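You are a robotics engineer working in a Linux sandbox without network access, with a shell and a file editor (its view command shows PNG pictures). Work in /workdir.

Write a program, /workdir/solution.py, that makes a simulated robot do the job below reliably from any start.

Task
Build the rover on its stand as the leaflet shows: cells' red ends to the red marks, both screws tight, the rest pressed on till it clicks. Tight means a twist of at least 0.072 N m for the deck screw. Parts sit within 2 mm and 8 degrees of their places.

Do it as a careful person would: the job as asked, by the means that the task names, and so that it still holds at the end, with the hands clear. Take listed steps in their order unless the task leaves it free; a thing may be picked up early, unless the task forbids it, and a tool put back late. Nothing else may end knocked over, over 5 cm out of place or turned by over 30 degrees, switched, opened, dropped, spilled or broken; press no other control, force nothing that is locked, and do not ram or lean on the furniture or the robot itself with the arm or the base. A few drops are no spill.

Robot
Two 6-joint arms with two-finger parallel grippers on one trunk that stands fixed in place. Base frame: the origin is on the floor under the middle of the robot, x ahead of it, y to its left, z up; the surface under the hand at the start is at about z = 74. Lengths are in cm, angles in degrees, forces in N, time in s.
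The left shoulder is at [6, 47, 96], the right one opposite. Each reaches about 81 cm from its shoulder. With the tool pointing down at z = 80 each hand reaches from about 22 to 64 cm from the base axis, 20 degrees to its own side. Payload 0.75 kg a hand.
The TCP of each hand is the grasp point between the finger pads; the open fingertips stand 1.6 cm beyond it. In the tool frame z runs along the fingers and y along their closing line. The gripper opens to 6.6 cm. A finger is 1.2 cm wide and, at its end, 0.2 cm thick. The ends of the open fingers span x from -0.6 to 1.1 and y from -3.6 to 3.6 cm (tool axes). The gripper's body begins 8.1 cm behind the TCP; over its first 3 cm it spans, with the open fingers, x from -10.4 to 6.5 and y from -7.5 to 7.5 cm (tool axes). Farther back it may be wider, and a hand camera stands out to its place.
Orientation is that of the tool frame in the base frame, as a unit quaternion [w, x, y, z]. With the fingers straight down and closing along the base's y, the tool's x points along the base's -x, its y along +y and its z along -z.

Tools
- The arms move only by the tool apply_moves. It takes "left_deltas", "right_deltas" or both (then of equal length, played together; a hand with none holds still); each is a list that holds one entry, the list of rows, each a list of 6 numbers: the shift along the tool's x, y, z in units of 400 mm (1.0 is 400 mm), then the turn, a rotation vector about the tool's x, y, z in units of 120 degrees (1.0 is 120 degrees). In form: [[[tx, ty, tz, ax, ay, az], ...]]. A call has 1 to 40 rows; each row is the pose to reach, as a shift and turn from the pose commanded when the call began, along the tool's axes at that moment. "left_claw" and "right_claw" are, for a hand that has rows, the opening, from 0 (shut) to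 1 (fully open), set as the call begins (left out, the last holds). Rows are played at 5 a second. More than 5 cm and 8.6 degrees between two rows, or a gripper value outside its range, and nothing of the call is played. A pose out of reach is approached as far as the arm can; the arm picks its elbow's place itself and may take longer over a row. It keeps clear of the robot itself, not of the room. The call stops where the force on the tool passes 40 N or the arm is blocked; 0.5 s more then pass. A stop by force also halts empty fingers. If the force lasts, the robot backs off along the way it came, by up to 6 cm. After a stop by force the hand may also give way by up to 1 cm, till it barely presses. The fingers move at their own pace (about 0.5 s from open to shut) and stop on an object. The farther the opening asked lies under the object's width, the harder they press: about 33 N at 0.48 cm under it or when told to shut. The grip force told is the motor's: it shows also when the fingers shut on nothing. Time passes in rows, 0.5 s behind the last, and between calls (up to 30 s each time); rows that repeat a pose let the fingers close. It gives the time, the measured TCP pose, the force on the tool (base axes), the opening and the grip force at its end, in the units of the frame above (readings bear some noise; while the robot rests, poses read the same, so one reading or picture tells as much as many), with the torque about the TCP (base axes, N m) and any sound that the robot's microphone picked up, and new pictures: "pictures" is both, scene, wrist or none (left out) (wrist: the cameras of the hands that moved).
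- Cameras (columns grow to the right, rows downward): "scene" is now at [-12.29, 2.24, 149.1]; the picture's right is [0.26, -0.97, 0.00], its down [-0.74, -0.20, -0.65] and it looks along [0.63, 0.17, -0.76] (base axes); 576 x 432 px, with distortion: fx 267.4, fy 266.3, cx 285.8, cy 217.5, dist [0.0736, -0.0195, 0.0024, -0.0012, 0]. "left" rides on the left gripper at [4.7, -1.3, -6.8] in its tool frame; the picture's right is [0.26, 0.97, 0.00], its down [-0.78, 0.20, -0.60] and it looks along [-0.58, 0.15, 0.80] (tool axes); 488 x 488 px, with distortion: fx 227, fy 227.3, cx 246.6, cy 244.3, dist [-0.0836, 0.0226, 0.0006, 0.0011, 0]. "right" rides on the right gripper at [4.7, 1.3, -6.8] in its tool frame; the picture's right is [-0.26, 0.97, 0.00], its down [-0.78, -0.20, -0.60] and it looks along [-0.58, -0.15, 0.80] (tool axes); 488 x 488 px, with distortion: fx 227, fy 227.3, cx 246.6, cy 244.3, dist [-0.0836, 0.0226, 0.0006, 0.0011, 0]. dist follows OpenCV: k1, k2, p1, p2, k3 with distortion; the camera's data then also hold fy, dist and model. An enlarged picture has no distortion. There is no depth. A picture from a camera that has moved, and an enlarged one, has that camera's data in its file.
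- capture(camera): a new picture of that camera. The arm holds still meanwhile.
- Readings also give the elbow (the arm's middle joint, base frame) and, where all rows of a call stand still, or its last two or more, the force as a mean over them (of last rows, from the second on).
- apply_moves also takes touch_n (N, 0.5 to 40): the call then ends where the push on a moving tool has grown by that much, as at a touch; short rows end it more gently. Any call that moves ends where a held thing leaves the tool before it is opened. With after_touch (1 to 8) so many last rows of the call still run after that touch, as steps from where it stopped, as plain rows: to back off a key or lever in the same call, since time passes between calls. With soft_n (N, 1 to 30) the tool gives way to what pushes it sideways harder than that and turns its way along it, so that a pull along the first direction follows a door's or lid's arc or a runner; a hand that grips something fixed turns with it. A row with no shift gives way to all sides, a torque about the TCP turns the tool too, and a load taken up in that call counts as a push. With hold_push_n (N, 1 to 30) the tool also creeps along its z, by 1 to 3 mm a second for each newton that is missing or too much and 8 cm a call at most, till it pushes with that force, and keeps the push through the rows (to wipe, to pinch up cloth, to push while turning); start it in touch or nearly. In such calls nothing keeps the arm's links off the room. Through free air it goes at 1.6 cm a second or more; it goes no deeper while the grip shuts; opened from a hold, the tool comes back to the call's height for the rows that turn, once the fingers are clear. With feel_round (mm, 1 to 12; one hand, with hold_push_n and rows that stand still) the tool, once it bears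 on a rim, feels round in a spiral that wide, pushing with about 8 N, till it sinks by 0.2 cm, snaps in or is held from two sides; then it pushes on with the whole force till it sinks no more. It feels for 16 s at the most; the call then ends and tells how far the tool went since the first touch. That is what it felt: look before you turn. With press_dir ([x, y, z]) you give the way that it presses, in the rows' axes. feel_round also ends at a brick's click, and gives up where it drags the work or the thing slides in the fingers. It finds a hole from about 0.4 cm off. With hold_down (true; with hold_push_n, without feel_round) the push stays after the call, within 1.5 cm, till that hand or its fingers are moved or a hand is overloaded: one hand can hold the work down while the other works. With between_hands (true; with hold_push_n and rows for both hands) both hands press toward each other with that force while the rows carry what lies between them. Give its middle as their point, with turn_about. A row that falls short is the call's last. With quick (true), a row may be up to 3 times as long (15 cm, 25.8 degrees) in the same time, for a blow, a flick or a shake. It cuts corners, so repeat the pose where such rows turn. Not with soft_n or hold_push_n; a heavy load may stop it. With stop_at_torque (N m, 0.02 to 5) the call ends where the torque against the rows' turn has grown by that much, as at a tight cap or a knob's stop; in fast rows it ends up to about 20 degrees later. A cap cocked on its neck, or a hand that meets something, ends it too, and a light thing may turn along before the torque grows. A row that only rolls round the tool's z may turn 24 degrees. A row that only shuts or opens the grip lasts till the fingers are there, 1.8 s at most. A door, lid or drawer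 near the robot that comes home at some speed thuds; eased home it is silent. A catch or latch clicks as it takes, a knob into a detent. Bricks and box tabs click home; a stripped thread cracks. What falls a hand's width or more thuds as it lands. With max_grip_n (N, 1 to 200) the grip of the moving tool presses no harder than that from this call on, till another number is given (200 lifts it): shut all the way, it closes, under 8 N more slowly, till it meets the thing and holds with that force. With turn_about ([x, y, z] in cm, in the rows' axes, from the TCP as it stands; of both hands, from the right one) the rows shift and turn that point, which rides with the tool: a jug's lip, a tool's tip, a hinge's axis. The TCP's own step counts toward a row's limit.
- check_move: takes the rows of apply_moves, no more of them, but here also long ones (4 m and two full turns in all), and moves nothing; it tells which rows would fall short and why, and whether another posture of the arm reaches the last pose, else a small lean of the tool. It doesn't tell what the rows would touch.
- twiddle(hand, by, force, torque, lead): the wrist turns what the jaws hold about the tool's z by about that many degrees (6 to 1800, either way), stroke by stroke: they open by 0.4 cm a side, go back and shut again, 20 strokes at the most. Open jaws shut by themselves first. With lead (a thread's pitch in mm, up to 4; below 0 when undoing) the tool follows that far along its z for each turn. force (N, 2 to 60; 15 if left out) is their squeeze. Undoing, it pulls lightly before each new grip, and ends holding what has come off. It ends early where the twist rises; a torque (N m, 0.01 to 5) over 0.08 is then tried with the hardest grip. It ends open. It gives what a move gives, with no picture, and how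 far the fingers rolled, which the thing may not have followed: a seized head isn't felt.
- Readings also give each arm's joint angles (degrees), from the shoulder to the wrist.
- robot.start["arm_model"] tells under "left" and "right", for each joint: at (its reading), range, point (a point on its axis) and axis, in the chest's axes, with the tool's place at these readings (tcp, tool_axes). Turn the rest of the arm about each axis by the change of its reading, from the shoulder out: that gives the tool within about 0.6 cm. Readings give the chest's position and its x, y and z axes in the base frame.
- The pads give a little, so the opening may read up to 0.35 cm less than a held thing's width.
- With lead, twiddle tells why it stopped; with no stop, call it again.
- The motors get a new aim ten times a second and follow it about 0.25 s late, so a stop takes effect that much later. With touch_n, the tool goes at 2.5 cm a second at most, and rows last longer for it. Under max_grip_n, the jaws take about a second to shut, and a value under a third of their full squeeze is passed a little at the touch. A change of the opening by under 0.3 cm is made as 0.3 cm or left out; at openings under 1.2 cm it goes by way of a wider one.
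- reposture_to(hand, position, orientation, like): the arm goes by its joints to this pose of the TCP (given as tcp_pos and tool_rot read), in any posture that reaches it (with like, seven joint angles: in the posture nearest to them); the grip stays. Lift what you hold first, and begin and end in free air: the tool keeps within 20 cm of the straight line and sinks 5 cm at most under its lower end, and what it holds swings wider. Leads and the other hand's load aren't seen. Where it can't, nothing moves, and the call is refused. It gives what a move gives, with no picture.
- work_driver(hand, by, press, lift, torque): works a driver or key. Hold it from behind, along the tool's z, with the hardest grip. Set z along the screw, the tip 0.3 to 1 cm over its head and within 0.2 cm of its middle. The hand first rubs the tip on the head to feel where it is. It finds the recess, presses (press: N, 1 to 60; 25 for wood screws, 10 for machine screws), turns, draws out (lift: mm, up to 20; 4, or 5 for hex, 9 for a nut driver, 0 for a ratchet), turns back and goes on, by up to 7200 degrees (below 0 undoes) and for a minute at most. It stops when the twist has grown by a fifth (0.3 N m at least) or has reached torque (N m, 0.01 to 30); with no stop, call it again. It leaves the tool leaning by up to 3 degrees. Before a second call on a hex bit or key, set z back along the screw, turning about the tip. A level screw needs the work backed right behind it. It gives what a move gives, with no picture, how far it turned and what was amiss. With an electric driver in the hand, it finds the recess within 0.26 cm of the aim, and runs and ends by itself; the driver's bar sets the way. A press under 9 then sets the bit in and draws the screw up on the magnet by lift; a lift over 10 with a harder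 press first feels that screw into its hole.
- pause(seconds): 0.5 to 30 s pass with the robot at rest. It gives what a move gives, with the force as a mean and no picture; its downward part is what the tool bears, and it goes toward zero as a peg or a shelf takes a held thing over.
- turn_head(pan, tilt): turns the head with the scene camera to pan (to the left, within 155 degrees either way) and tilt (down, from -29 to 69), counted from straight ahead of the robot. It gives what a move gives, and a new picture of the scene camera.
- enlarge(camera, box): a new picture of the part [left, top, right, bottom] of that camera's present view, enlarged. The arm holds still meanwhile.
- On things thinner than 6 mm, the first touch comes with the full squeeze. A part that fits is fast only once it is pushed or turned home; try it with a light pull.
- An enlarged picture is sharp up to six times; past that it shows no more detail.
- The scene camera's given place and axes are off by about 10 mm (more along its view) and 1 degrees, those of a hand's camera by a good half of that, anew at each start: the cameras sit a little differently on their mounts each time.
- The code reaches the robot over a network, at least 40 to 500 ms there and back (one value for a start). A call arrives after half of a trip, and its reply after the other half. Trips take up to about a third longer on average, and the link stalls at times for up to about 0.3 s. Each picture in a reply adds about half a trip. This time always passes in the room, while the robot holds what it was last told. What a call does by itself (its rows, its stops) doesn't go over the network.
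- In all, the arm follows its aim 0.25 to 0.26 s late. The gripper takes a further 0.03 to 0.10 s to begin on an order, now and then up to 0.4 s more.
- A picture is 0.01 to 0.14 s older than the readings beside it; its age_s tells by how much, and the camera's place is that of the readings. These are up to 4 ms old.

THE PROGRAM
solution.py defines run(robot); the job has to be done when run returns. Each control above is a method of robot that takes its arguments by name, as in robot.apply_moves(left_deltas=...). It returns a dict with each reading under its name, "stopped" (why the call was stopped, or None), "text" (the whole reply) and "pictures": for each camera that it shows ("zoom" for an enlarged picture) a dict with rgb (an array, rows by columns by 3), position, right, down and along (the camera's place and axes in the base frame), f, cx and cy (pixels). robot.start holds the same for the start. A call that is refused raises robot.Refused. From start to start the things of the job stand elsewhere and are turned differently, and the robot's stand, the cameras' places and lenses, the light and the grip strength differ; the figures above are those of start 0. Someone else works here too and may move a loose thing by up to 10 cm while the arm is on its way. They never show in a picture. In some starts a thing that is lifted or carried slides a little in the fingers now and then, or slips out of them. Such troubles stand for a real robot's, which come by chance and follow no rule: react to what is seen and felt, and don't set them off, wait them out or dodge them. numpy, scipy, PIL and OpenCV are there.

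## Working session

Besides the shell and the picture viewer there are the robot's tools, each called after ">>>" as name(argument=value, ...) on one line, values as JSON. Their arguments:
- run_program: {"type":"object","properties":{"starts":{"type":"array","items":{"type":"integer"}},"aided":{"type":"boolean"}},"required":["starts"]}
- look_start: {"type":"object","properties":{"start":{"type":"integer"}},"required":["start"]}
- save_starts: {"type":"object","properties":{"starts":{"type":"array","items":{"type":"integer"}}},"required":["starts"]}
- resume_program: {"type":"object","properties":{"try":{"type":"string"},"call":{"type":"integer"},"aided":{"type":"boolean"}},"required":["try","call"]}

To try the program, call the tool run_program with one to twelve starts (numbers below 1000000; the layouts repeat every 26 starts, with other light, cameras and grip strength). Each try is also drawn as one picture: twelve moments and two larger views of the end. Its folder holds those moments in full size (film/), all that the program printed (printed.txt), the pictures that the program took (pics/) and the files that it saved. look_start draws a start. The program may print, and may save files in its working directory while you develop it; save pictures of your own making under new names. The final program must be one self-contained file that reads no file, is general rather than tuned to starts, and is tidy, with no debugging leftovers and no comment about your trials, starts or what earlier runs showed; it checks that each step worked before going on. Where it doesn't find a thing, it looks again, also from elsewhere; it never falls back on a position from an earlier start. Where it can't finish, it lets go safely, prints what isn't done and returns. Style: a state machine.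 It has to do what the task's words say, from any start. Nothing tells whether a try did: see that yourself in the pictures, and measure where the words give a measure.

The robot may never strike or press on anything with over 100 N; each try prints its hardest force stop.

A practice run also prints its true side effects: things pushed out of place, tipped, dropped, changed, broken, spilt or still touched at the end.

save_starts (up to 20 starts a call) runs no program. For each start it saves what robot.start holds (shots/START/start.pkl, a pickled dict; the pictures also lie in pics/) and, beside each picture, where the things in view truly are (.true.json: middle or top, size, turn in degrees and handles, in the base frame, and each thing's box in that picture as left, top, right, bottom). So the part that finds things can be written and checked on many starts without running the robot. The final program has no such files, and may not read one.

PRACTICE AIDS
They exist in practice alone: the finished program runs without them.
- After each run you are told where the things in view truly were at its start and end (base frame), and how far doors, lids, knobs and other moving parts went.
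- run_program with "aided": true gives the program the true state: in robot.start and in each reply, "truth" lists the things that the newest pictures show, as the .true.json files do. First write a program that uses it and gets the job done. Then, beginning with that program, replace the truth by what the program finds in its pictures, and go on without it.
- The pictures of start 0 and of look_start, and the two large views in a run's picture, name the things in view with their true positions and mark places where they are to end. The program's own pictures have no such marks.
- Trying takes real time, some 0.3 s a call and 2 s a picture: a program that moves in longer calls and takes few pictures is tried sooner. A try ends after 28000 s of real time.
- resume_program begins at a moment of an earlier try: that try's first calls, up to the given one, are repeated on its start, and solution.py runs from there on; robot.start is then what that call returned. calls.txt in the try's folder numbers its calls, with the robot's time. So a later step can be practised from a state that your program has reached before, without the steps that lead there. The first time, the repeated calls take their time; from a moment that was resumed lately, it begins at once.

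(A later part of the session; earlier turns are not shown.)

View /workdir/v/a.png

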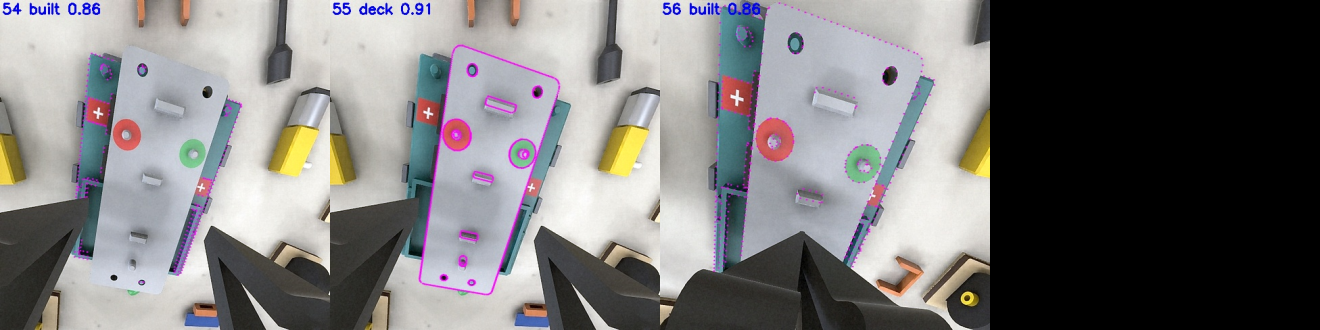

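```bash
cd /workdir; wc -l src/*.py dev/*.py; cat src/h_job.py
```

```text
   171 src/a_core.py
   157 src/b_geom.py
   192 src/c_shapes.py
   382 src/d_vision.py
   279 src/e_arm.py
   341 src/f_bench.py
   286 src/g_plan.py
   322 src/h_job.py
    34 dev/bundle.py
   130 dev/core.py
     4 dev/d.py
    26 dev/e1.py
    12 dev/e10.py
    32 dev/e2.py
    24 dev/e3.py
    15 dev/e4.py
    37 dev/e5.py
    19 dev/e6.py
    16 dev/e7.py
    21 dev/e8.py
     4 dev/e9.py
   117 dev/geom.py
    97 dev/hook.py
    11 dev/k.py
     8 dev/k2.py
    11 dev/lg.py
    28 dev/m_chassis.py
    15 dev/m_driver.py
    42 dev/m_finger.py
    25 dev/m_finger2.py
    66 dev/m_parts.py
    30 dev/m_parts2.py
    16 dev/m_stand.py
     9 dev/m_stand2.py
     5 dev/mt.py
     7 dev/o.py
    16 dev/rf.py
    42 dev/s.py
   113 dev/shapes.py
    15 dev/t1.py
    18 dev/t10.py
    23 dev/t11.py
     8 dev/t12.py
    13 dev/t13.py
     6 dev/t14.py
     9 dev/t2.py
    26 dev/t3.py
    13 dev/t4.py
    16 dev/t5.py
    22 dev/t6.py
    35 dev/t7.py
    26 dev/t8.py
    13 dev/t9.py
    93 dev/vis0.py
    55 dev/x0.py
    50 dev/x1.py
  3603 total


# ---------------------------------------------------------------- the job

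MEDIUM, CREEP = (1.2, 4.0), (0.3, 2.0)
PUSHES = (8, 14, 20, 26)  # N
CAUGHT = 0.35  # a part that stops farther than this from its seat has caught on something


class Job:
    """A state machine: each state is a method that does one step, checks it, and gives the next state."""

    def __init__(self, robot):
        self.robot, self.bench, self.todo = robot, Bench(robot), list(SEATS)
        self.arm, self.plan, self.failures, self.shunned = self.bench.arms[0], None, 0, []
        self.last_seen, self.clicked = {}, False

    def run(self, state=None):
        state = state or self.survey
        while state:
            try:
                state = state()
            except (Trouble, self.robot.Refused) as trouble:
                print(f"{state.__name__}: {trouble}")
                self.failures += 1
                state = self.recover if self.failures < 6 else self.finish if self.failures == 6 else None

    def use(self, arm):
        """Makes an arm the one at work; the other is parked."""
        self.bench.park(self.bench.arms[arm is self.bench.arms[0]])
        self.arm = arm
        return arm

    def face(self, point, distances):
        """Brings the nearer hand's camera to bear on a point. Gives the arm, or None if neither can do that."""
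        bench = self.bench
        for arm in sorted(bench.arms, key=lambda arm: norm(SHOULDER[arm.hand] - point) + 15 * arm.parked):
            if len(bench.viewpoints(arm, point, distances)):
                bench.go_and_face(self.use(arm), point, distances)
                return arm
        return None

    def lose(self, part):
        self.last_seen[part.kind] = part.centre
        self.bench.loose = [other for other in self.bench.loose if other is not part]

    def survey(self):
        bench = self.bench
        for arm in bench.arms:
            bench.park(arm)
        self.robot.turn_head(pan=0, tilt=52)
        view = bench.overview()
        bench.find_station(view)
        bench.survey(view)
        return self.calibrate

    def calibrate(self):
        """Each arm learns its errors from views of its fingers and of the chassis, then checks the parts on its side."""
        bench = self.bench
        for arm in bench.arms:
            self.use(arm)
            for opening in (FULL_OPENING, 3.5, 2.0):
                arm.set_opening(opening)
                bench.see_fingers(arm)
            arm.set_opening(FULL_OPENING)
            middle = bench.rover[:3, 3]
            bench.go_and_face(arm, middle, (14, 18))
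            postures, visited = bench.viewpoints(arm, middle, (9, 13)), []
            for _ in range(10):
                if bench.see_rover(arm):
                    visited.append(arm.joints)
                if len(visited) == 6:
                    break
                apart = np.linalg.norm(postures[:, None] - np.array(visited + [arm.joints]), axis=2).min(1)
                best = (np.minimum(apart, 80) - 0.2 * np.linalg.norm(postures - arm.joints, axis=1)).argmax()
                bench.go(arm, postures[best])
                postures = np.delete(postures, best, 0)
            if len(visited) < 3:
                raise Trouble(f"the {arm.hand} hand's camera does not show the chassis")
            self.inspect([part for part in bench.loose if (part.centre[1] > 0) == (arm.hand == "left")], arm)
        return self.choose

    def inspect(self, parts, arm=None):
        """Takes a close look at parts, and strikes off those that aren't there."""
        bench, distances = self.bench, (10, 14, 18)
        while parts := [part for part in parts if not part.inspected and part in bench.loose]:
            part = min(parts, key=lambda part: norm(part.centre - self.arm.tips()[:3, 3]))
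            if arm and len(bench.viewpoints(arm, part.centre, distances)):
                bench.go_and_face(arm, part.centre, distances)
            elif arm or not self.face(part.centre, distances):
                self.lose(part)
                continue
            for other in parts:
                x, y, z = apply(inv(self.arm.eye()), other.centre)
                if other is part or (np.hypot(x, y) < 0.7 * z and z < 24):
                    bench.see_part(self.arm, other, 2.5)
            if not part.inspected:
                self.lose(part)

    def choose(self):
        if not self.todo:
            return self.finish
        bench, seat = self.bench, self.todo[0]
        self.inspect([part for part in bench.loose if part.kind == seat.kind])
        parts = [part for part in bench.loose if part.kind == seat.kind]
        if bench.missing(seat.kind) > 0:
            return self.hunt
        self.plan = best_plan(bench, [part for part in parts if part.perched] or parts, seat, self.shunned)
        return self.pick

    def hunt(self):
        """Looks for a missing part: where it was last, then from the head, then all over the table with the hands."""
        bench, kind = self.bench, self.todo[0].kind

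        def confirmed(candidates):
            for part in candidates:
                bench.loose.append(part)
                self.inspect([part])
                if part in bench.loose:
                    return True
            return False

        def scan(place):
            arm = self.face(place, (14, 18))
            if not arm:
                return False
            view = arm.camera.look(arm.eye(), place[None], 11)
            return (confirmed(bench.candidates(view, kind, 2, RESTS[kind], 0.55, arm.fingers()))
                    or confirmed(bench.perched_candidates(view, kind, arm.fingers())))

        def from_the_head():
            for arm in bench.arms:
                bench.park(arm)
            return confirmed(bench.candidates(bench.overview(), kind, 3, RESTS[kind], 0.5))

        last = self.last_seen.get(kind, bench.rover[:3, 3]) * [1, 1, 0] + (TABLE_TOP + 2) * EZ
        grid = np.array(list(itertools.product(range(26, 72, 14), range(-63, 64, 14), [TABLE_TOP + 1])), float)
        grid = sorted(grid[bench.inside(grid) > -8], key=lambda place: norm(place - last))
        if not (scan(last) or from_the_head() or any(map(scan, grid))):
            raise Trouble(f"the {kind} is nowhere to be seen")
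        return self.choose

    def pick(self):
        bench, plan, arm, part = self.bench, self.plan, self.use(self.plan.arm), self.plan.part
        tips = part.pose @ plan.pick
        bench.go(arm, arm.solve(backed(tips, way_in(tips))), plan.opening)
        part.inspected = False
        for share in (0.35, 0):
            if not bench.see_part(arm, part, 0.8) and not part.inspected:
                self.shunned.append(plan.grasp)
                raise Trouble(f"the {part.kind} is not where it was")
            tips = part.pose @ plan.pick
            arm.slide(backed(tips, share * way_in(tips)), MEDIUM if share else SLOW)
        arm.settle(tips, (0.1, 1))
        part.inspected = False
        arm.set_opening(0)
        if not -0.4 < arm.opening - plan.width < 0.15:
            self.shunned.append(plan.grasp)
            raise Trouble(f"the grip on the {part.kind} is {arm.opening} cm wide, not {plan.width}")
        arm.carry(part, shift(*(inv(arm.tips()) @ tips)[:3, 3] * [1, 0, 1]) @ inv(plan.grasp))
        bench.loose.remove(part)
        arm.slide(shift(0, 0, 2.5) @ arm.tips(), (0.8, 3))
        return self.carry

    def see_load(self, view=None):
        """Finds how the part sits in the fingers, where it may have slid."""
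        bench, arm = self.bench, self.arm
        if not bench.see_load(arm, view) and not bench.see_load(arm, None, SLID_DOUBTS):
            raise Trouble(f"the {arm.load.kind} can't be made out in the fingers")

    def carry(self):
        """Brings the part over its goal; if the way it is held doesn't allow for that goal, another is planned."""
        bench, arm, seat = self.bench, self.arm, self.todo[0]

        def lead_in():
            return bench.rover[:3, :3] @ seat.way * (seat.stroke + 1.5) if self.plan.direct else -2.5 * EZ

        self.see_load()
        for _ in range(3):
            tips = self.plan.goal @ inv(arm.held())
            if hand_costs(arm, tips, arm.opening + RELEASE_SLACK, bench.things(), lead_in(), HELD_GIVE) == np.inf:
                self.plan = best_plan(bench, [arm.load], seat, self.shunned)
            before = arm.held()
            bench.go(arm, arm.solve(backed(self.plan.goal @ inv(before), lead_in())))
            self.see_load()
            if path_lengths(np.array([before, arm.held()]), 0.3, 4)[0] < 1:
                return self.insert if self.plan.direct else self.set_down
        raise Trouble(f"the {seat.kind} does not stay put in the fingers")

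    def release(self, slack):
        """Opens the fingers a little and draws the hand back."""
        arm = self.arm
        arm.relax()
        if arm.shut and arm.opening > 0.2:
            arm.set_opening(arm.opening + slack + 0.1)
        arm.carry(None)
        tips = arm.tips()
        arm.slide(backed(tips, way_in(tips)), MEDIUM)

    def set_down(self):
        bench, arm, part = self.bench, self.arm, self.arm.load
        arm.slide(shift(0, 0, -0.05) @ self.plan.goal @ inv(arm.held()), free=False)
        part.pose, part.perched = laid(part.kind, arm.tips() @ arm.held()), False
        bench.loose.append(part)
        self.release(PICK_SLACK)
        bench.see_part(arm, part, 1.5)
        return self.choose

    def press(self, tips, way, point):
        """Pushes harder and harder till there is a click."""
        for before, force in zip((0,) + PUSHES, PUSHES):
            heard = self.arm.push(tips, way * before, way * force, point)
            report(self, force, heard)
            if "snap" in heard:
                return True
        return False

    def insert(self):
        bench, arm, part, seat, goal = self.bench, self.arm, self.arm.load, self.todo[0], self.plan.goal
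        way = bench.rover[:3, :3] @ seat.way

        def tips(short):
            return shift(*-way * short) @ goal @ inv(arm.held())

        def gap():
            return (apply(goal, seat.spots) - apply(arm.tips() @ arm.held(), seat.spots)).mean(0) @ way

        arm.shaken(bench.rover[:3, 3])
        bench.see_rover(arm)
        for _ in range(3):
            arm.slide(tips(seat.stroke + 0.3))
            bench.see_rover(arm, arm.camera.look(arm.eye(), apply(goal, part.shape.hull), 2.5))
            arm.settle(tips(seat.stroke + 0.25))
            report(self, 'above', '')
            heard = arm.slide(tips(0), CREEP, free=False)
            heard += arm.push(tips(0), way * 0, way * 3, apply(arm.held(), seat.spots.mean(0)), 2)
            report(self, 0, heard)
            if gap() > CAUGHT and not heard:
                heard = arm.feel(way, 8, 4)
                report(self, 'feel', heard)
            if gap() < CAUGHT or heard:
                break
            arm.slide(tips(seat.stroke + 1))
            arm.shaken(bench.rover[:3, 3])
            self.see_load()
            bench.see_rover(arm)
        else:
            self.shunned.append(inv(arm.held()))
            self.plan = best_plan(bench, [part], seat, self.shunned)
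            raise Trouble(f"the {part.kind} does not go into its place")
        self.clicked = "snap" in heard or (seat.clicks and self.press(tips(0), way, apply(arm.held(), seat.spots.mean(0))))
        part.pose, part.perched = bench.rover @ seat.pose, True
        bench.loose.append(part)
        self.release(RELEASE_SLACK)
        return self.check

    def check(self):
        """Looks whether the part that was put in is in its place."""
        bench, arm, seat, part = self.bench, self.arm, self.todo[0], self.plan.part
        goal = bench.rover @ seat.pose
        view = arm.camera.look(arm.eye(), apply(goal, part.shape.hull), 2.5)
        arm.shaken(bench.rover[:3, 3])
        bench.see_rover(arm, view)
        view.eye = arm.eye()
        fit = locate(view, part.shape, [goal], 0.7, (0.15, 0.15, 0.15, 3, 3, 3), arm.fingers() + drawn(bench.things([part])))
        note('  check', self.clicked, fit and (round(fit.score, 2), log6(inv(goal) @ fit.pose)))
        if not self.clicked and (not fit or fit.score < 0.45 or path_lengths(np.array([goal, fit.pose]), 0.45, 8)[0] > 1):
            part.inspected = False
            raise Trouble(f"the {part.kind} is not in its place")
        bench.loose.remove(part)
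        bench.add_to_rover(Thing(part.kind, goal))
        return self.poke if seat.clicks and not self.clicked else self.advance

    def poke(self):
        """Presses the part home with shut fingertips."""
        bench, seat = self.bench, self.todo[0]
        way = bench.rover[:3, :3] @ seat.way
        for spot in apply(bench.rover @ seat.pose, seat.spots):
            arm, tips = poke_pose(bench, spot, way, self.arm)
            bench.go(self.use(arm), arm.solve(backed(tips, 2 * way)), 0)
            arm.shaken(bench.rover[:3, 3])
            bench.see_rover(arm)
            arm.settle(backed(tips, 0.8 * way), (0.1, 1))
            arm.slide(tips, CREEP, free=False)
            self.poking = tips
            self.clicked = self.press(tips, way, np.zeros(3))
            arm.relax()
            arm.slide(backed(tips, 2.5 * way), MEDIUM)
            if self.clicked:
                break
        return self.advance

    def advance(self):
        self.todo.pop(0)
        self.failures, self.shunned = 0, []
        return self.choose

    def recover(self):
        """Gets the arm at work into a known state, clear of things."""
        bench, arm = self.bench, self.arm
        if not bench.fitted:
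            return self.survey
        arm.renew_aim()
        if arm.load and arm.opening < self.plan.width - 0.45:
            arm.load.pose = arm.tips() @ arm.held()
            self.lose(arm.load)
            arm.carry(None)
        if arm.load:
            if bench.room(arm, arm.joints) < 0.5:
                arm.slide(shift(0, 0, 2) @ arm.tips())
            return self.carry
        if bench.room(arm, arm.joints) < 1.5:
            self.release(PICK_SLACK)
        return self.choose

    def finish(self):
        for arm in self.bench.arms:
            self.bench.park(arm)


def run(robot):
    Job(robot).run()
```

```bash
cd /workdir; cat src/g_plan.py; cat dev/hook.py; cat dev/mk.sh dev/n.sh
```

```text
# ---------------------------------------------------------------- planning how to handle a part

class Seat:
    """Where a part belongs on the rover, and how it gets there."""

    def __init__(self, kind, t, stroke, spots, way=-EZ):
        self.kind, self.pose, self.stroke, self.way = kind, t, stroke, way
        self.clicks = kind not in ("motor", "screw")
        self.spots = np.array(spots, float)  # where to press, in the part's frame


def wheel_seat(side):
    return Seat("wheel", spin(0, 90 - 90 * side, 0) @ shift(5.55, 5.95, 1.125 * side), 1.1, [(1.88, 0, 0)], -side * EX)


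SEATS = [Seat("motor", shift(3.6, 3.975, 1.125), 0.9, [(0, 0.2, 1.125)]),
         Seat("motor", shift(-3.6, 3.975, 1.125) @ spin(0, 180, 0), 0.9, [(0, 0.2, -1.125)]),
         *[Seat("clip", shift(x, 2.2, 0), 2.3, [(0, 0, 2.7)]) for x in (3.6, -3.6)],
         Seat("cell", shift(0, -1.0, 0.925) @ spin(0, 0, 180), 0.9, [(0, 0, 0.925)]),
         Seat("cell", shift(0, -4.1, 0.925), 0.9, [(0, 0, 0.925)]),
         Seat("bumper", shift(0, -6.4, 0), 0.95, [(4.2, 0, 1.25), (-4.2, 0, 1.25)]),
         Seat("deck", shift(0, 0, DECK_TOP), 0.85, [(0, 0.5, 0)]),
         *[Seat("screw", shift(x, y, DECK_TOP + 0.47), 0.85, [(0, 0, 0.41)]) for x, y in SCREW_HOLES],
         Seat("controller", shift(0, 0.7, DECK_TOP), 0.65, [(0, 0, 1.17)]),
         Seat("shield", shift(0, 0.7, DECK_TOP + 1.04), 0.65, [(0, 0, 1.8)]),
         Seat("sonar", shift(0, -5.08, DECK_TOP), 0.75, [(0, 0.13, 3.12)]),
         Seat("antenna", shift(0, 4.74, DECK_TOP), 0.85, [(0, 0, 6.0)]),
         Seat("red dome", shift(2, -3.1, DECK_TOP), 0.75, [(0, 0, 2.0)]),
         Seat("green dome", shift(-2, -3.1, DECK_TOP), 0.75, [(0, 0, 2.0)]),
         wheel_seat(1), wheel_seat(-1)]

# For each kind: the middle of a grip, the line on which the fingers close, the width there, and how poor a grip it is.
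DOME_GRIPS = [((0, 0, 1.1), EX, 1.3, 0), ((0, 0, 1.0), EZ, 2.0, 1.5)]
GRIPS = {
    "motor": [((0, y, z), EX, 1.87, abs(y - 0.1)) for y in (0.1, 0.8, -1.6) for z in (0.35, -0.35)]
    + [((0, 0.1, 0), EZ, 2.25, 0.5)],
    "clip": [((0, 0, 1.9), EX, 3.4, 0), ((0, 0, 2.45), EY, 1.2, 0.3)] + [((x, 0, 1.35), EZ, 2.7, 1.5) for x in (-1.5, 1.5)],
    "cell": [((x, 0, 0), EY, 1.85, 0.5 * abs(x)) for x in (0, -1, 1, -2.2, 2.2)],
    "bumper": [((x, -1.27, 0.9), EY, 0.625, 0.4 * abs(x)) for x in (0, -0.4, 0.4, -2.4, 2.4)]
    + [((x, -0.44, 0.7), EY, 2.28, 2.5) for x in (-4.2, 4.2)] + [((x, 0.1, 0.7), EX, 1.4, 3) for x in (-4.2, 4.2)],
    "deck": [((0, y, -0.3), EX, 5.79, 0.5 * abs(y - 0.3)) for y in (0.3, -1.2, 1.8, -3.5, 4.1)],
    "screw": [((0, 0, 0.2), EX, 0.9, 0), ((0, 0, -0.43), EZ, 1.68, 2.5)],
    "controller": [((0, y, 0.65), EX, 3.8, 0.6 * abs(y)) for y in (0, -1.5, 1.5)] + [((0, 0, 0.65), EY, 5.6, 0.7)],
    "shield": [((0, 0, 0.75), EX, 3.4, 0), ((0, 0, 1.1), EY, 3.52, 0.3)],
    "sonar": [((0, 0, 0.6), EX, 2.78, 0), ((0, 0.13, 1.9), EX, 4.5, 0.4), ((0, 0.13, 1.56), EZ, 3.12, 1.5)],
    "red dome": DOME_GRIPS, "green dome": DOME_GRIPS,
    "antenna": [((0, 0, 1.1), EX, 1.57, 0), ((0, 0, 3.0), EX, 0.54, 1.2)],
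    "wheel": [((0.93, 0, 0), EY, 5.2, 0), ((0.94, 0, 1.3), EX, 1.88, 1.0)]}
BITES = ((0, 0.25, 0), (0, 0.55, 0.2), (0, 0.02, 0.8), (0.25, 0.2, 0.5), (-0.25, 0.2, 0.5))  # sideways, deep, how poor
ROUND = {"cell": EX, "wheel": EX, "screw": EZ, "antenna": EZ, "red dome": EZ, "green dome": EZ}
PICK_SLACK, RELEASE_SLACK, HELD_GIVE, APPROACH, RELAY_COST = 1.1, 0.5, 0.25, 4.0, 5.0


def symmetries(kind):
    if kind in ROUND:
        return np.array([spin(*ROUND[kind] * angle) for angle in range(0, 360, 15)])
    return np.array([spin(0, 0, angle) for angle in ((0, 180) if kind in ("clip", "shield") else (0,))])


class Grasps:
    """Ways to hold a kind of part, as poses of the fingertips in the part's frame.

    Each has a width, a cost, and a depth by which the fingers may seem to cut into other things."""

    def __init__(self, kind, poses, widths, costs, gives):
        self.kind, self.poses, self.widths, self.costs, self.gives = kind, poses, widths, costs, gives

    def around(self, t):
        """The poses (symmetry, grasp) of the fingertips on a part at a pose."""
        return t @ symmetries(self.kind)[:, None] @ self.poses

    def with_that_of(self, arm):
        return Grasps(self.kind, np.vstack([self.poses, inv(arm.held())[None]]), np.r_[self.widths, arm.opening + 0.1],
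                      np.r_[self.costs, 0], np.r_[self.gives, HELD_GIVE])

    def likeness(self, grasp):
        """How alike each of the grasps is to another, from 0 to 1."""
        apart = np.linalg.norm(self.poses[:, :3, 3] - grasp[:3, 3], axis=1)
        return np.exp(-apart - 3 * np.linalg.norm(self.poses[:, :3, 2] - grasp[:3, 2], axis=1))


@functools.cache
def grasps_of(kind):
    found = []
    for middle, across, width, poor in GRIPS[kind]:
        base = pose(np.c_[np.roll(across, -1), across, np.roll(across, 1)], middle)
        for flip, angle, (side, deep, worse) in itertools.product((0, 180), range(0, 360, 10), BITES):
            found.append((base @ spin(0, angle, 0) @ spin(0, 0, flip) @ shift(side, 0, deep), width, poor + worse, 0.03))
    columns = [np.array(column) for column in zip(*found)]
    keep = gaps([Thing(kind, np.eye(4))], *hand_spheres(columns[0], columns[1] + 0.1)).min(1) > -0.03
    return Grasps(kind, *[column[keep] for column in columns])


def way_in(tips):
    """The way on which fingertips come down to their poses: half along the fingers, half from above."""
    return APPROACH * unit(tips[..., :3, 2] - EZ)


def backed(tips, way):
    out = tips.copy()
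    out[..., :3, 3] -= way
    return out


def shortfall(room, wanted, weight):
    return np.where(room < 0, np.inf, weight * ramp(1 - room / wanted) ** 2)


def hand_costs(arm, tips, openings, things, lead_in, gives=0.03):
    """How awkward it is for an arm to work at poses (..., 4, 4) of its fingertips; infinite where it can't.

    The hand comes and goes on its usual way, and also on a lead-in."""
    shape, tips = tips.shape[:-2], tips.reshape(-1, 4, 4)
    openings, gives = (np.broadcast_to(values, shape).ravel() for values in (openings, gives))
    costs = np.full(len(tips), np.inf)
    lowest = tips[:, 2, 3] - 0.5 * abs(tips[:, 2, 0]) - (openings / 2 + 0.15) * abs(tips[:, 2, 1]) - TABLE_TOP + gives
    body = (tips[:, 2, :3] @ HAND_SPHERES[:, :3].T - HAND_SPHERES[:, 3]).min(1) + tips[:, 2, 3] - TABLE_TOP
    live = np.nonzero((lowest > 0) & (body > 0))[0]
    ways = [way_in(tips[live]), np.broadcast_to(lead_in, (len(live), 3))]
    joints = arm.solve(np.array([tips[live]] + [backed(tips[live], way) for way in ways]))
    found = (shortfall(joint_margin(joints).min(0), 12, 3) + shortfall(lowest[live], 0.2, 1.5)
             + shortfall(body[live], 2, 3) + 0.6 * (1 + tips[live, 2, 2])
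             + 4 * ramp((0.8 - tips[live, 2, :3] @ unit(arm.mount[:3, 3])) / 0.5) ** 2)
    if things:
        some = np.nonzero(found < np.inf)[0]
        centres, radii = arm.spheres(joints[0, some], openings[live[some]], False)
        room = np.min([gaps(things, centres, radii)] + [gaps(things, centres - way[some, None] * share, radii)
                                                        for way in ways for share in (0.2, 0.5, 1)], axis=0)
        found[some] += (shortfall(room[:, radii == 0].min(1) + gives[live[some]], 0.4, 5)
                        + shortfall(room[:, radii > 0].min(1), 2, 4))
    costs[live] = found
    return costs.reshape(shape)


class Options:
    """For each arm and grasp, the cheapest of some variants of a pose of the fingertips.

    Obstacles are taken into account only for those that come into question."""

    def __init__(self, bench, tips, openings, penalties, gives, things, lead_in=-2.5 * EZ):
        self.bench, self.tips, self.things, self.lead_in = bench, tips, things, lead_in
        self.openings, self.penalties, self.gives = (np.broadcast_to(values, tips.shape[:2]) for values in (
            np.minimum(openings, FULL_OPENING), penalties, gives))
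        self.all = np.array([hand_costs(arm, tips, self.openings, (), lead_in, gives) for arm in bench.arms]) + penalties
        self.costs, self.checked = self.all.min(1), np.zeros(self.all.shape, bool)

    def check(self, side, grasp, rest):
        """Whether the best variant of a grasp was checked already; if not, the most promising options now are."""
        if self.checked[side, self.all[side, :, grasp].argmin(), grasp]:
            return True
        promise = np.where(self.checked[side], np.inf, self.all[side] + rest)
        promise[self.all[side, :, grasp].argmin(), grasp] = -1
        order = np.argsort(promise.ravel())[:60]
        some = np.unravel_index(order[promise.ravel()[order] < np.inf], promise.shape)
        self.all[side][some] = self.penalties[some] + hand_costs(
            self.bench.arms[side], self.tips[some], self.openings[some], self.things, self.lead_in, self.gives[some])
        self.checked[side][some], self.costs = True, self.all.min(1)
        return False

    def chosen(self, side, grasp):
        variant = self.all[side, :, grasp].argmin()
        return self.tips[variant, grasp], self.openings[variant, grasp]


def pick_options(bench, part, grasps, shunned):
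    """The grasps on a lying part, also askew: it then turns into line as the fingers close."""
    straight = grasps.around(part.pose)
    tips, askew = [], np.repeat([0, -12, 12, -24, 24], len(straight))[:, None]
    for angle in askew[::len(straight), 0]:
        tips.append(straight.copy())
        tips[-1][..., :3, :3] = turn(0, 0, angle) @ straight[..., :3, :3]
    tips = np.concatenate(tips)
    penalties = grasps.costs + abs(askew) / 6 + 8 * tips[..., 2, 1] ** 2 + 2 * sum(map(grasps.likeness, shunned))
    return Options(bench, tips, grasps.widths + PICK_SLACK + abs(askew) * (0.02 + 0.008 * grasps.widths), penalties,
                   grasps.gives, bench.things())


def holding_options(bench, arm, grasps):
    """The one option of an arm that holds a part already, by the last of the grasps."""
    options = Options(bench, grasps.around(arm.tips() @ arm.held())[:1], arm.opening, np.inf, 0, ())
    options.checked[:], options.costs[bench.arms.index(arm), -1] = True, 0
    return options


def free_places(bench, part, count):
    """Places on the table that are well clear of everything else, spread out and near to the arms."""
    places = np.array(list(itertools.product(np.arange(24, 56.0), np.arange(-50, 51.0), [TABLE_TOP + 0.6])))
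    places = places[bench.inside(places) > 0.5 * part.shape.radius - 2]
    room = gaps(bench.things([part]), places, most=7.0)
    chosen = []
    while len(chosen) < count and len(places):
        best = (room - 0.05 * places[:, 0] - 0.03 * abs(places[:, 1])).argmax()
        chosen.append(places[best] - 0.6 * EZ)
        apart = np.linalg.norm(places - places[best], axis=1) > 8
        places, room = places[apart], room[apart]
    return chosen


class Plan:
    """The next move with a part: to its seat if one grasp will do for that, else to a place on the table."""

    def __init__(self, bench, part, seat, relays, shunned):
        self.part, self.cost, grasps = part, np.inf, grasps_of(part.kind)
        holder = next((arm for arm in bench.arms if arm.load is part), None)
        grasps = grasps.with_that_of(holder) if holder else grasps
        self.picks = holding_options(bench, holder, grasps) if holder else pick_options(bench, part, grasps, shunned)
        penalties = 2 * grasps.costs + 4 * sum(map(grasps.likeness, shunned))
        self.stops = [Options(bench, grasps.around(bench.rover @ seat.pose), grasps.widths + RELEASE_SLACK, penalties,
                              grasps.gives, bench.things([part]), bench.rover[:3, :3] @ seat.way * (seat.stroke + 1.5))]
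        if relays:
            self.add_stops(bench, grasps)
        for _ in range(300):
            moves = self.cheapest()
            if not moves or all([options.check(side, grasp, rest) for options, side, grasp, rest in moves]):
                break
        else:
            return
        if moves:
            (_, side, grasp, rest), (stop, *_) = moves[:2]
            self.arm, self.cost = bench.arms[side], self.picks.costs[side, grasp] + rest[grasp]
            self.grasp, self.width = grasps.poses[grasp], grasps.widths[grasp]
            tips, self.opening = self.picks.chosen(side, grasp)
            self.pick = inv(part.pose) @ tips
            self.goal, self.direct = stop.chosen(side, grasp)[0] @ inv(self.grasp), stop is self.stops[0]

    def add_stops(self, bench, grasps):
        kind, others = self.part.kind, bench.things([self.part])
        for place in free_places(bench, self.part, 9):
            for rest, risk in TABLE_RESTS[kind]:
                upright = kind in ROUND and abs((rest[:3, :3] @ ROUND[kind])[2]) > 0.9
                for t in yawed([rest], place, 360 if upright else 20):
                    room = gaps(others, apply(t, SHAPES[kind].hull)).min()
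                    if room > 1:
                        tips = grasps.around(t)
                        tips = tips if upright or kind not in ROUND else tips[::12]
                        self.stops.append(Options(bench, tips, grasps.widths + PICK_SLACK,
                                                  grasps.costs + risk + (3 - room) / 4, grasps.gives, others))

    def cheapest(self):
        """The cheapest chain of pickings and settings down, each as options, arm, grasp and the cost of the rest."""
        costs = np.array([stop.costs for stop in self.stops])
        onward = [np.r_[0, np.full(len(costs) - 1, np.inf)]]
        for _ in range(2 if len(costs) > 1 else 0):
            carried = (costs + onward[-1][:, None, None]).min(0)
            onward.append(np.r_[0, RELAY_COST + (costs[1:] + carried).min((1, 2))])
        moves, source = [], self.picks
        for later in onward[::-1]:
            options = costs + later[:, None, None]
            total = source.costs + options.min(0)
            if total.min() == np.inf:
                return None
            side, grasp = np.unravel_index(total.argmin(), total.shape)
            stop = self.stops[options[:, side, grasp].argmin()]
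            moves += [(source, side, grasp, options.min(0)[side]), (stop, side, grasp, source.costs[side])]
            if stop is self.stops[0]:
                return moves
            source = stop


def best_plan(bench, parts, seat, shunned=()):
    """The best plan for any of some like parts; grasps like the shunned ones are avoided."""
    best = min((Plan(bench, part, seat, False, shunned) for part in parts), key=lambda plan: plan.cost)
    if best.cost > RELAY_COST + 3:
        best = min([best] + [Plan(bench, part, seat, True, shunned) for part in parts], key=lambda plan: plan.cost)
    if best.cost == np.inf:
        raise Trouble(f"there is no way to bring the {seat.kind} to its place")
    return best


def poke_pose(bench, point, way, favourite):
    """An arm and a pose of its shut fingertips with which to press on a point of the rover."""
    facing = pose(Rotation.align_vectors([way], [EZ])[0].as_matrix(), point)
    tilts, tips = [], []
    for tilt, lean, roll in itertools.product((0, 12, 24, 36, 48), range(0, 360, 30), range(0, 360, 30)):
        t = facing @ spin(0, 0, lean) @ spin(0, tilt, 0) @ spin(0, 0, roll)
        tips.append(t @ shift(-np.clip(3 * way @ t[:3, 0], -0.5, 0.5), 0, 0))
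        tilts.append(tilt)
    tips, sideways = np.array(tips), 3 * abs(np.array(tips)[:, :3, 1] @ way)
    costs = np.array([hand_costs(arm, backed(tips, 0.45 * way), 0, bench.things(), 2 * way) + (arm is not favourite)
                      for arm in bench.arms]) + np.square(tilts) / 600 + sideways
    if costs.min() == np.inf:
        raise Trouble("there is no way to press on the part")
    side, best = np.unravel_index(costs.argmin(), costs.shape)
    return bench.arms[side], tips[best]
# ---- development only
import pickle,time,os,traceback,re
np.set_printoptions(suppress=True,precision=2,linewidth=200)
os.makedirs('o',exist_ok=True); NOTE=open('notes.txt','w'); T0=time.time(); NPIC=[0]; NOW=[0.]; CALLS=[0]
def note(*a): print(*a,file=NOTE,flush=True)
def show(v,g=.8): return np.ascontiguousarray((np.clip(v.image/1.15,0,1)**g*255).astype(np.uint8)[...,::-1])
def keep(v): return dict(image=v.image.astype(np.float16),focal=v.focal,centre=v.centre,eye=v.eye.copy())
def name_of(shape): return next((k for k,s in SHAPES.items() if s is shape),'fingers' if len(shape.planes)==2 else 'built')
_locate=locate; QUIET=[True]
def locate(view,shape,guesses,reach,spread,others=(),tries=3,sampled=False):
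    t0=time.time(); f=_locate(view,shape,guesses,reach,spread,others,tries,sampled)
    if view.size.max()<1000 and not QUIET[0]:
        NPIC[0]+=1; n=NPIC[0]; im=show(view); t=f.pose if f else guesses[0]
        view.cover(others); s=Sketch(view,shape,t,500)
        for u in s.at: cv2.circle(im,tuple(np.round(u*8).astype(int)),5,(255,0,255),-1,cv2.LINE_AA,3)
        txt=f'{n} {name_of(shape)} {f.score if f else -1:.2f}'; cv2.putText(im,txt,(3,20),0,.7,(255,0,0),2); cv2.imwrite(f'o/{n:04d}.jpg',im)
        note('   #'+txt,f'sh{f.share if f else 0:.2f}',step_to(guesses[0],t,shape.centre),f'n{len(guesses)} r{reach:.1f} {time.time()-t0:.1f}s')
        pickle.dump(dict(jpg=cv2.imencode('.jpg',(np.clip(view.image/1.5,0,1)*255).astype(np.uint8),[1,97])[1],focal=view.focal,centre=view.centre,eye=view.eye,shape=name_of(shape),
            guesses=np.array(guesses),reach=reach,spread=spread,pose=t,others=[(name_of(s),p) for s,p in others],opening=[a.opening for a in JOB[0].bench.arms],done=len(JOB[0].bench.fitted),rover=JOB[0].bench.rover),open(f'o/{n:04d}.pkl','wb'))
    return f
_read=Arm.read; LAST={}
def read(self,reply): NOW[0]=reply['time_s']; LAST.clear(); LAST.update(reply); _read(self,reply)
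Arm.read=read
JOB=[None]
def traced(name):
    f=getattr(Job,name)
    @functools.wraps(f)
    def g(self,*a):
        if name=='choose': checkpoint(self)
        JOB[0]=self; QUIET[0]=name=='survey'; p=self.plan
        note(f'{name} t{NOW[0]:.0f} w{time.time()-T0:.0f}',self.todo[0].kind if self.todo else '',*([p.arm.hand,f'cost {p.cost:.1f} direct {p.direct} tilt {angle_between((p.part.pose@p.pick)[:3,2],-EZ):.0f}>{angle_between((p.goal@p.grasp)[:3,2],-EZ):.0f} w{p.width} at',p.part.centre] if name=='pick' else []))
        try: return f(self,*a)
        except Exception as e:
            note('  !!',repr(e))
            if not isinstance(e,Trouble): traceback.print_exc()
            raise
    setattr(Job,name,g)
for _n in 'survey calibrate choose hunt pick carry set_down insert check poke take_driver drive return_driver recover finish'.split():
    if hasattr(Job,_n): traced(_n)
def report(job,force,text):
    b,p=job.bench,job.plan; a=job.arm; R=b.rover; goal=p.goal; sh=p.part.shape; F=np.array(LAST[a.hand+'_wrist_force'])
    loc=lambda t,g:np.r_[R[:3,:3].T@step_to(g,t,sh.centre)[:3],R[:3,:3].T@step_to(g,t,sh.centre)[3:]]; I=lambda v:v.round().astype(int)
    if not a.load: note(f' P {force}',I(100*R[:3,:3].T@(a.tips()-job.poking)[:3,3]),'F',I(F),text); return
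    t=a.tips()@a.held(); m=loc(t,goal); out=[f' R {force}: m',I(m[:3]*100),f'{norm(m[3:]):.1f}','F',I(F),text]
    if force in SEEN or text:
        v=a.camera.look(a.eye(),apply(goal,sh.hull),3)
        f1=locate(v,sh,[t],.8,(.3,.3,.3,4,4,4),a.fingers()+drawn(b.things()))
        f2=locate(v,b.built,[R],.8,(.3,.3,.3,1,1,1),a.fingers()+[(sh,f1.pose if f1 else t)])
        s=loc(R@inv(f2.pose)@f1.pose,goal) if f1 and f2 else np.full(6,9); out+=['s',I(s[:3]*100),I(s[3:]),f'#{NPIC[0]-1}']
    note(*out)
SEEN=[0,'feel',26]
_play=Arm.play; TQ=open('torque.txt','w')
def play(self,aims,opening=None,**o):
    t=_play(self,aims,opening,**o); h=self.hand
    print(HANDS.index(h),*np.r_[inverse(h,self.aim),self.joints,LAST[h+'_wrist_force'],LAST[h+'_torque']].round(3),file=TQ,flush=True); return t
Arm.play=play

import sys,types,glob,io
def brief(t): return ' | '.join(l for l in t.split('\n') if l and not re.match('(left|right)_|chest|head |time_s|(left|right) joints allow|stops so far',l))
class Proxy:
    def __init__(s,r): s.r=r; s.start=r.start; s.Refused=r.Refused
    def __getattr__(s,n):
        f=getattr(s.r,n)
        def g(**k):
            CALLS[0]+=1; r=f(**k)
            if 'time_s' in r: NOW[0]=r['time_s']
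            t=brief(r.get('text',''))
            if t and n!='enlarge': note('   >',CALLS[0],n,t[:400])
            return r
        return g
ROBOT=[None]
class Pk(pickle.Pickler):
    def persistent_id(s,o):
        if isinstance(o,Proxy): return ('robot',0)
        if isinstance(o,type) and globals().get(o.__name__) is o and o.__module__==__name__: return ('class',o.__name__)
        if isinstance(o,Shape): return next((('shape',k) for k,v in SHAPES.items() if v is o),None)
        if isinstance(o,Seat): return ('seat',SEATS.index(o))
        if isinstance(o,Plan): return ('none',0)
class Up(pickle.Unpickler):
    def persistent_load(s,p): return {'robot':lambda k:ROBOT[0],'class':lambda k:globals()[k],'shape':lambda k:SHAPES[k],'seat':lambda k:SEATS[k],'none':lambda k:None}[p[0]](p[1])
def checkpoint(job):
    with open(f'ck_{NOW[0]:.1f}.pkl','wb') as f: Pk(f).dump((job,CALLS[0],NOW[0],[a.reading for a in job.bench.arms]))
    note('CK call',CALLS[0])
def start_number():
    m=re.search(r'start(\d+)',os.getcwd()); return int(m.group(1)) if m else -1
def get_job(robot):
    "a fresh job, or the one saved at the moment that is resumed"
    ROBOT[0]=Proxy(robot)
    if robot.start['time_s']<1: return Job(ROBOT[0]),False
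    fs=sorted(glob.glob(f'/workdir/runs/*_start{start_number()}*/ck_*.pkl'),key=lambda f:abs(float(f.split('ck_')[1][:-4])-robot.start['time_s']))
    job,CALLS[0],NOW[0],_=Up(open(fs[0],'rb')).load(); note('resumed',fs[0],robot.start['time_s'],[a.reading[:3,3]-robot.start.get(a.hand+'_tcp_pos',0) for a in job.bench.arms])
    for k,v in Job(Fresh(job)).__dict__.items(): job.__dict__.setdefault(k,v)
    JOB[0]=job; return job,True
class Fresh:
    def __init__(s,job): s.start=pickle.load(open('/workdir/shots/0/start.pkl','rb'))
def run(robot):
    job,resumed=get_job(robot); job.run(job.choose if resumed else None)
#!/bin/bash
# mk.sh [dev files...] -> solution.py
cd /workdir; cat src/*.py $(for f in "$@"; do echo dev/$f.py; done) > solution.py; python3 -c "import ast;ast.parse(open('solution.py').read())" && wc -l solution.py
#!/bin/bash
# n.sh RUN [from-pattern] : notes without the picture lines
f=$(ls -d /workdir/runs/$1*|head -1)/notes.txt; sed -E 's/ +/ /g; s/\[ /[/g; s/ \]/]/g; s/([0-9])\. /\1 /g; s/\b0\./\./g' $f | if [ -z "$2" ]; then grep -v '^ #'; else sed -n "/$2/,\$p"; fi
```

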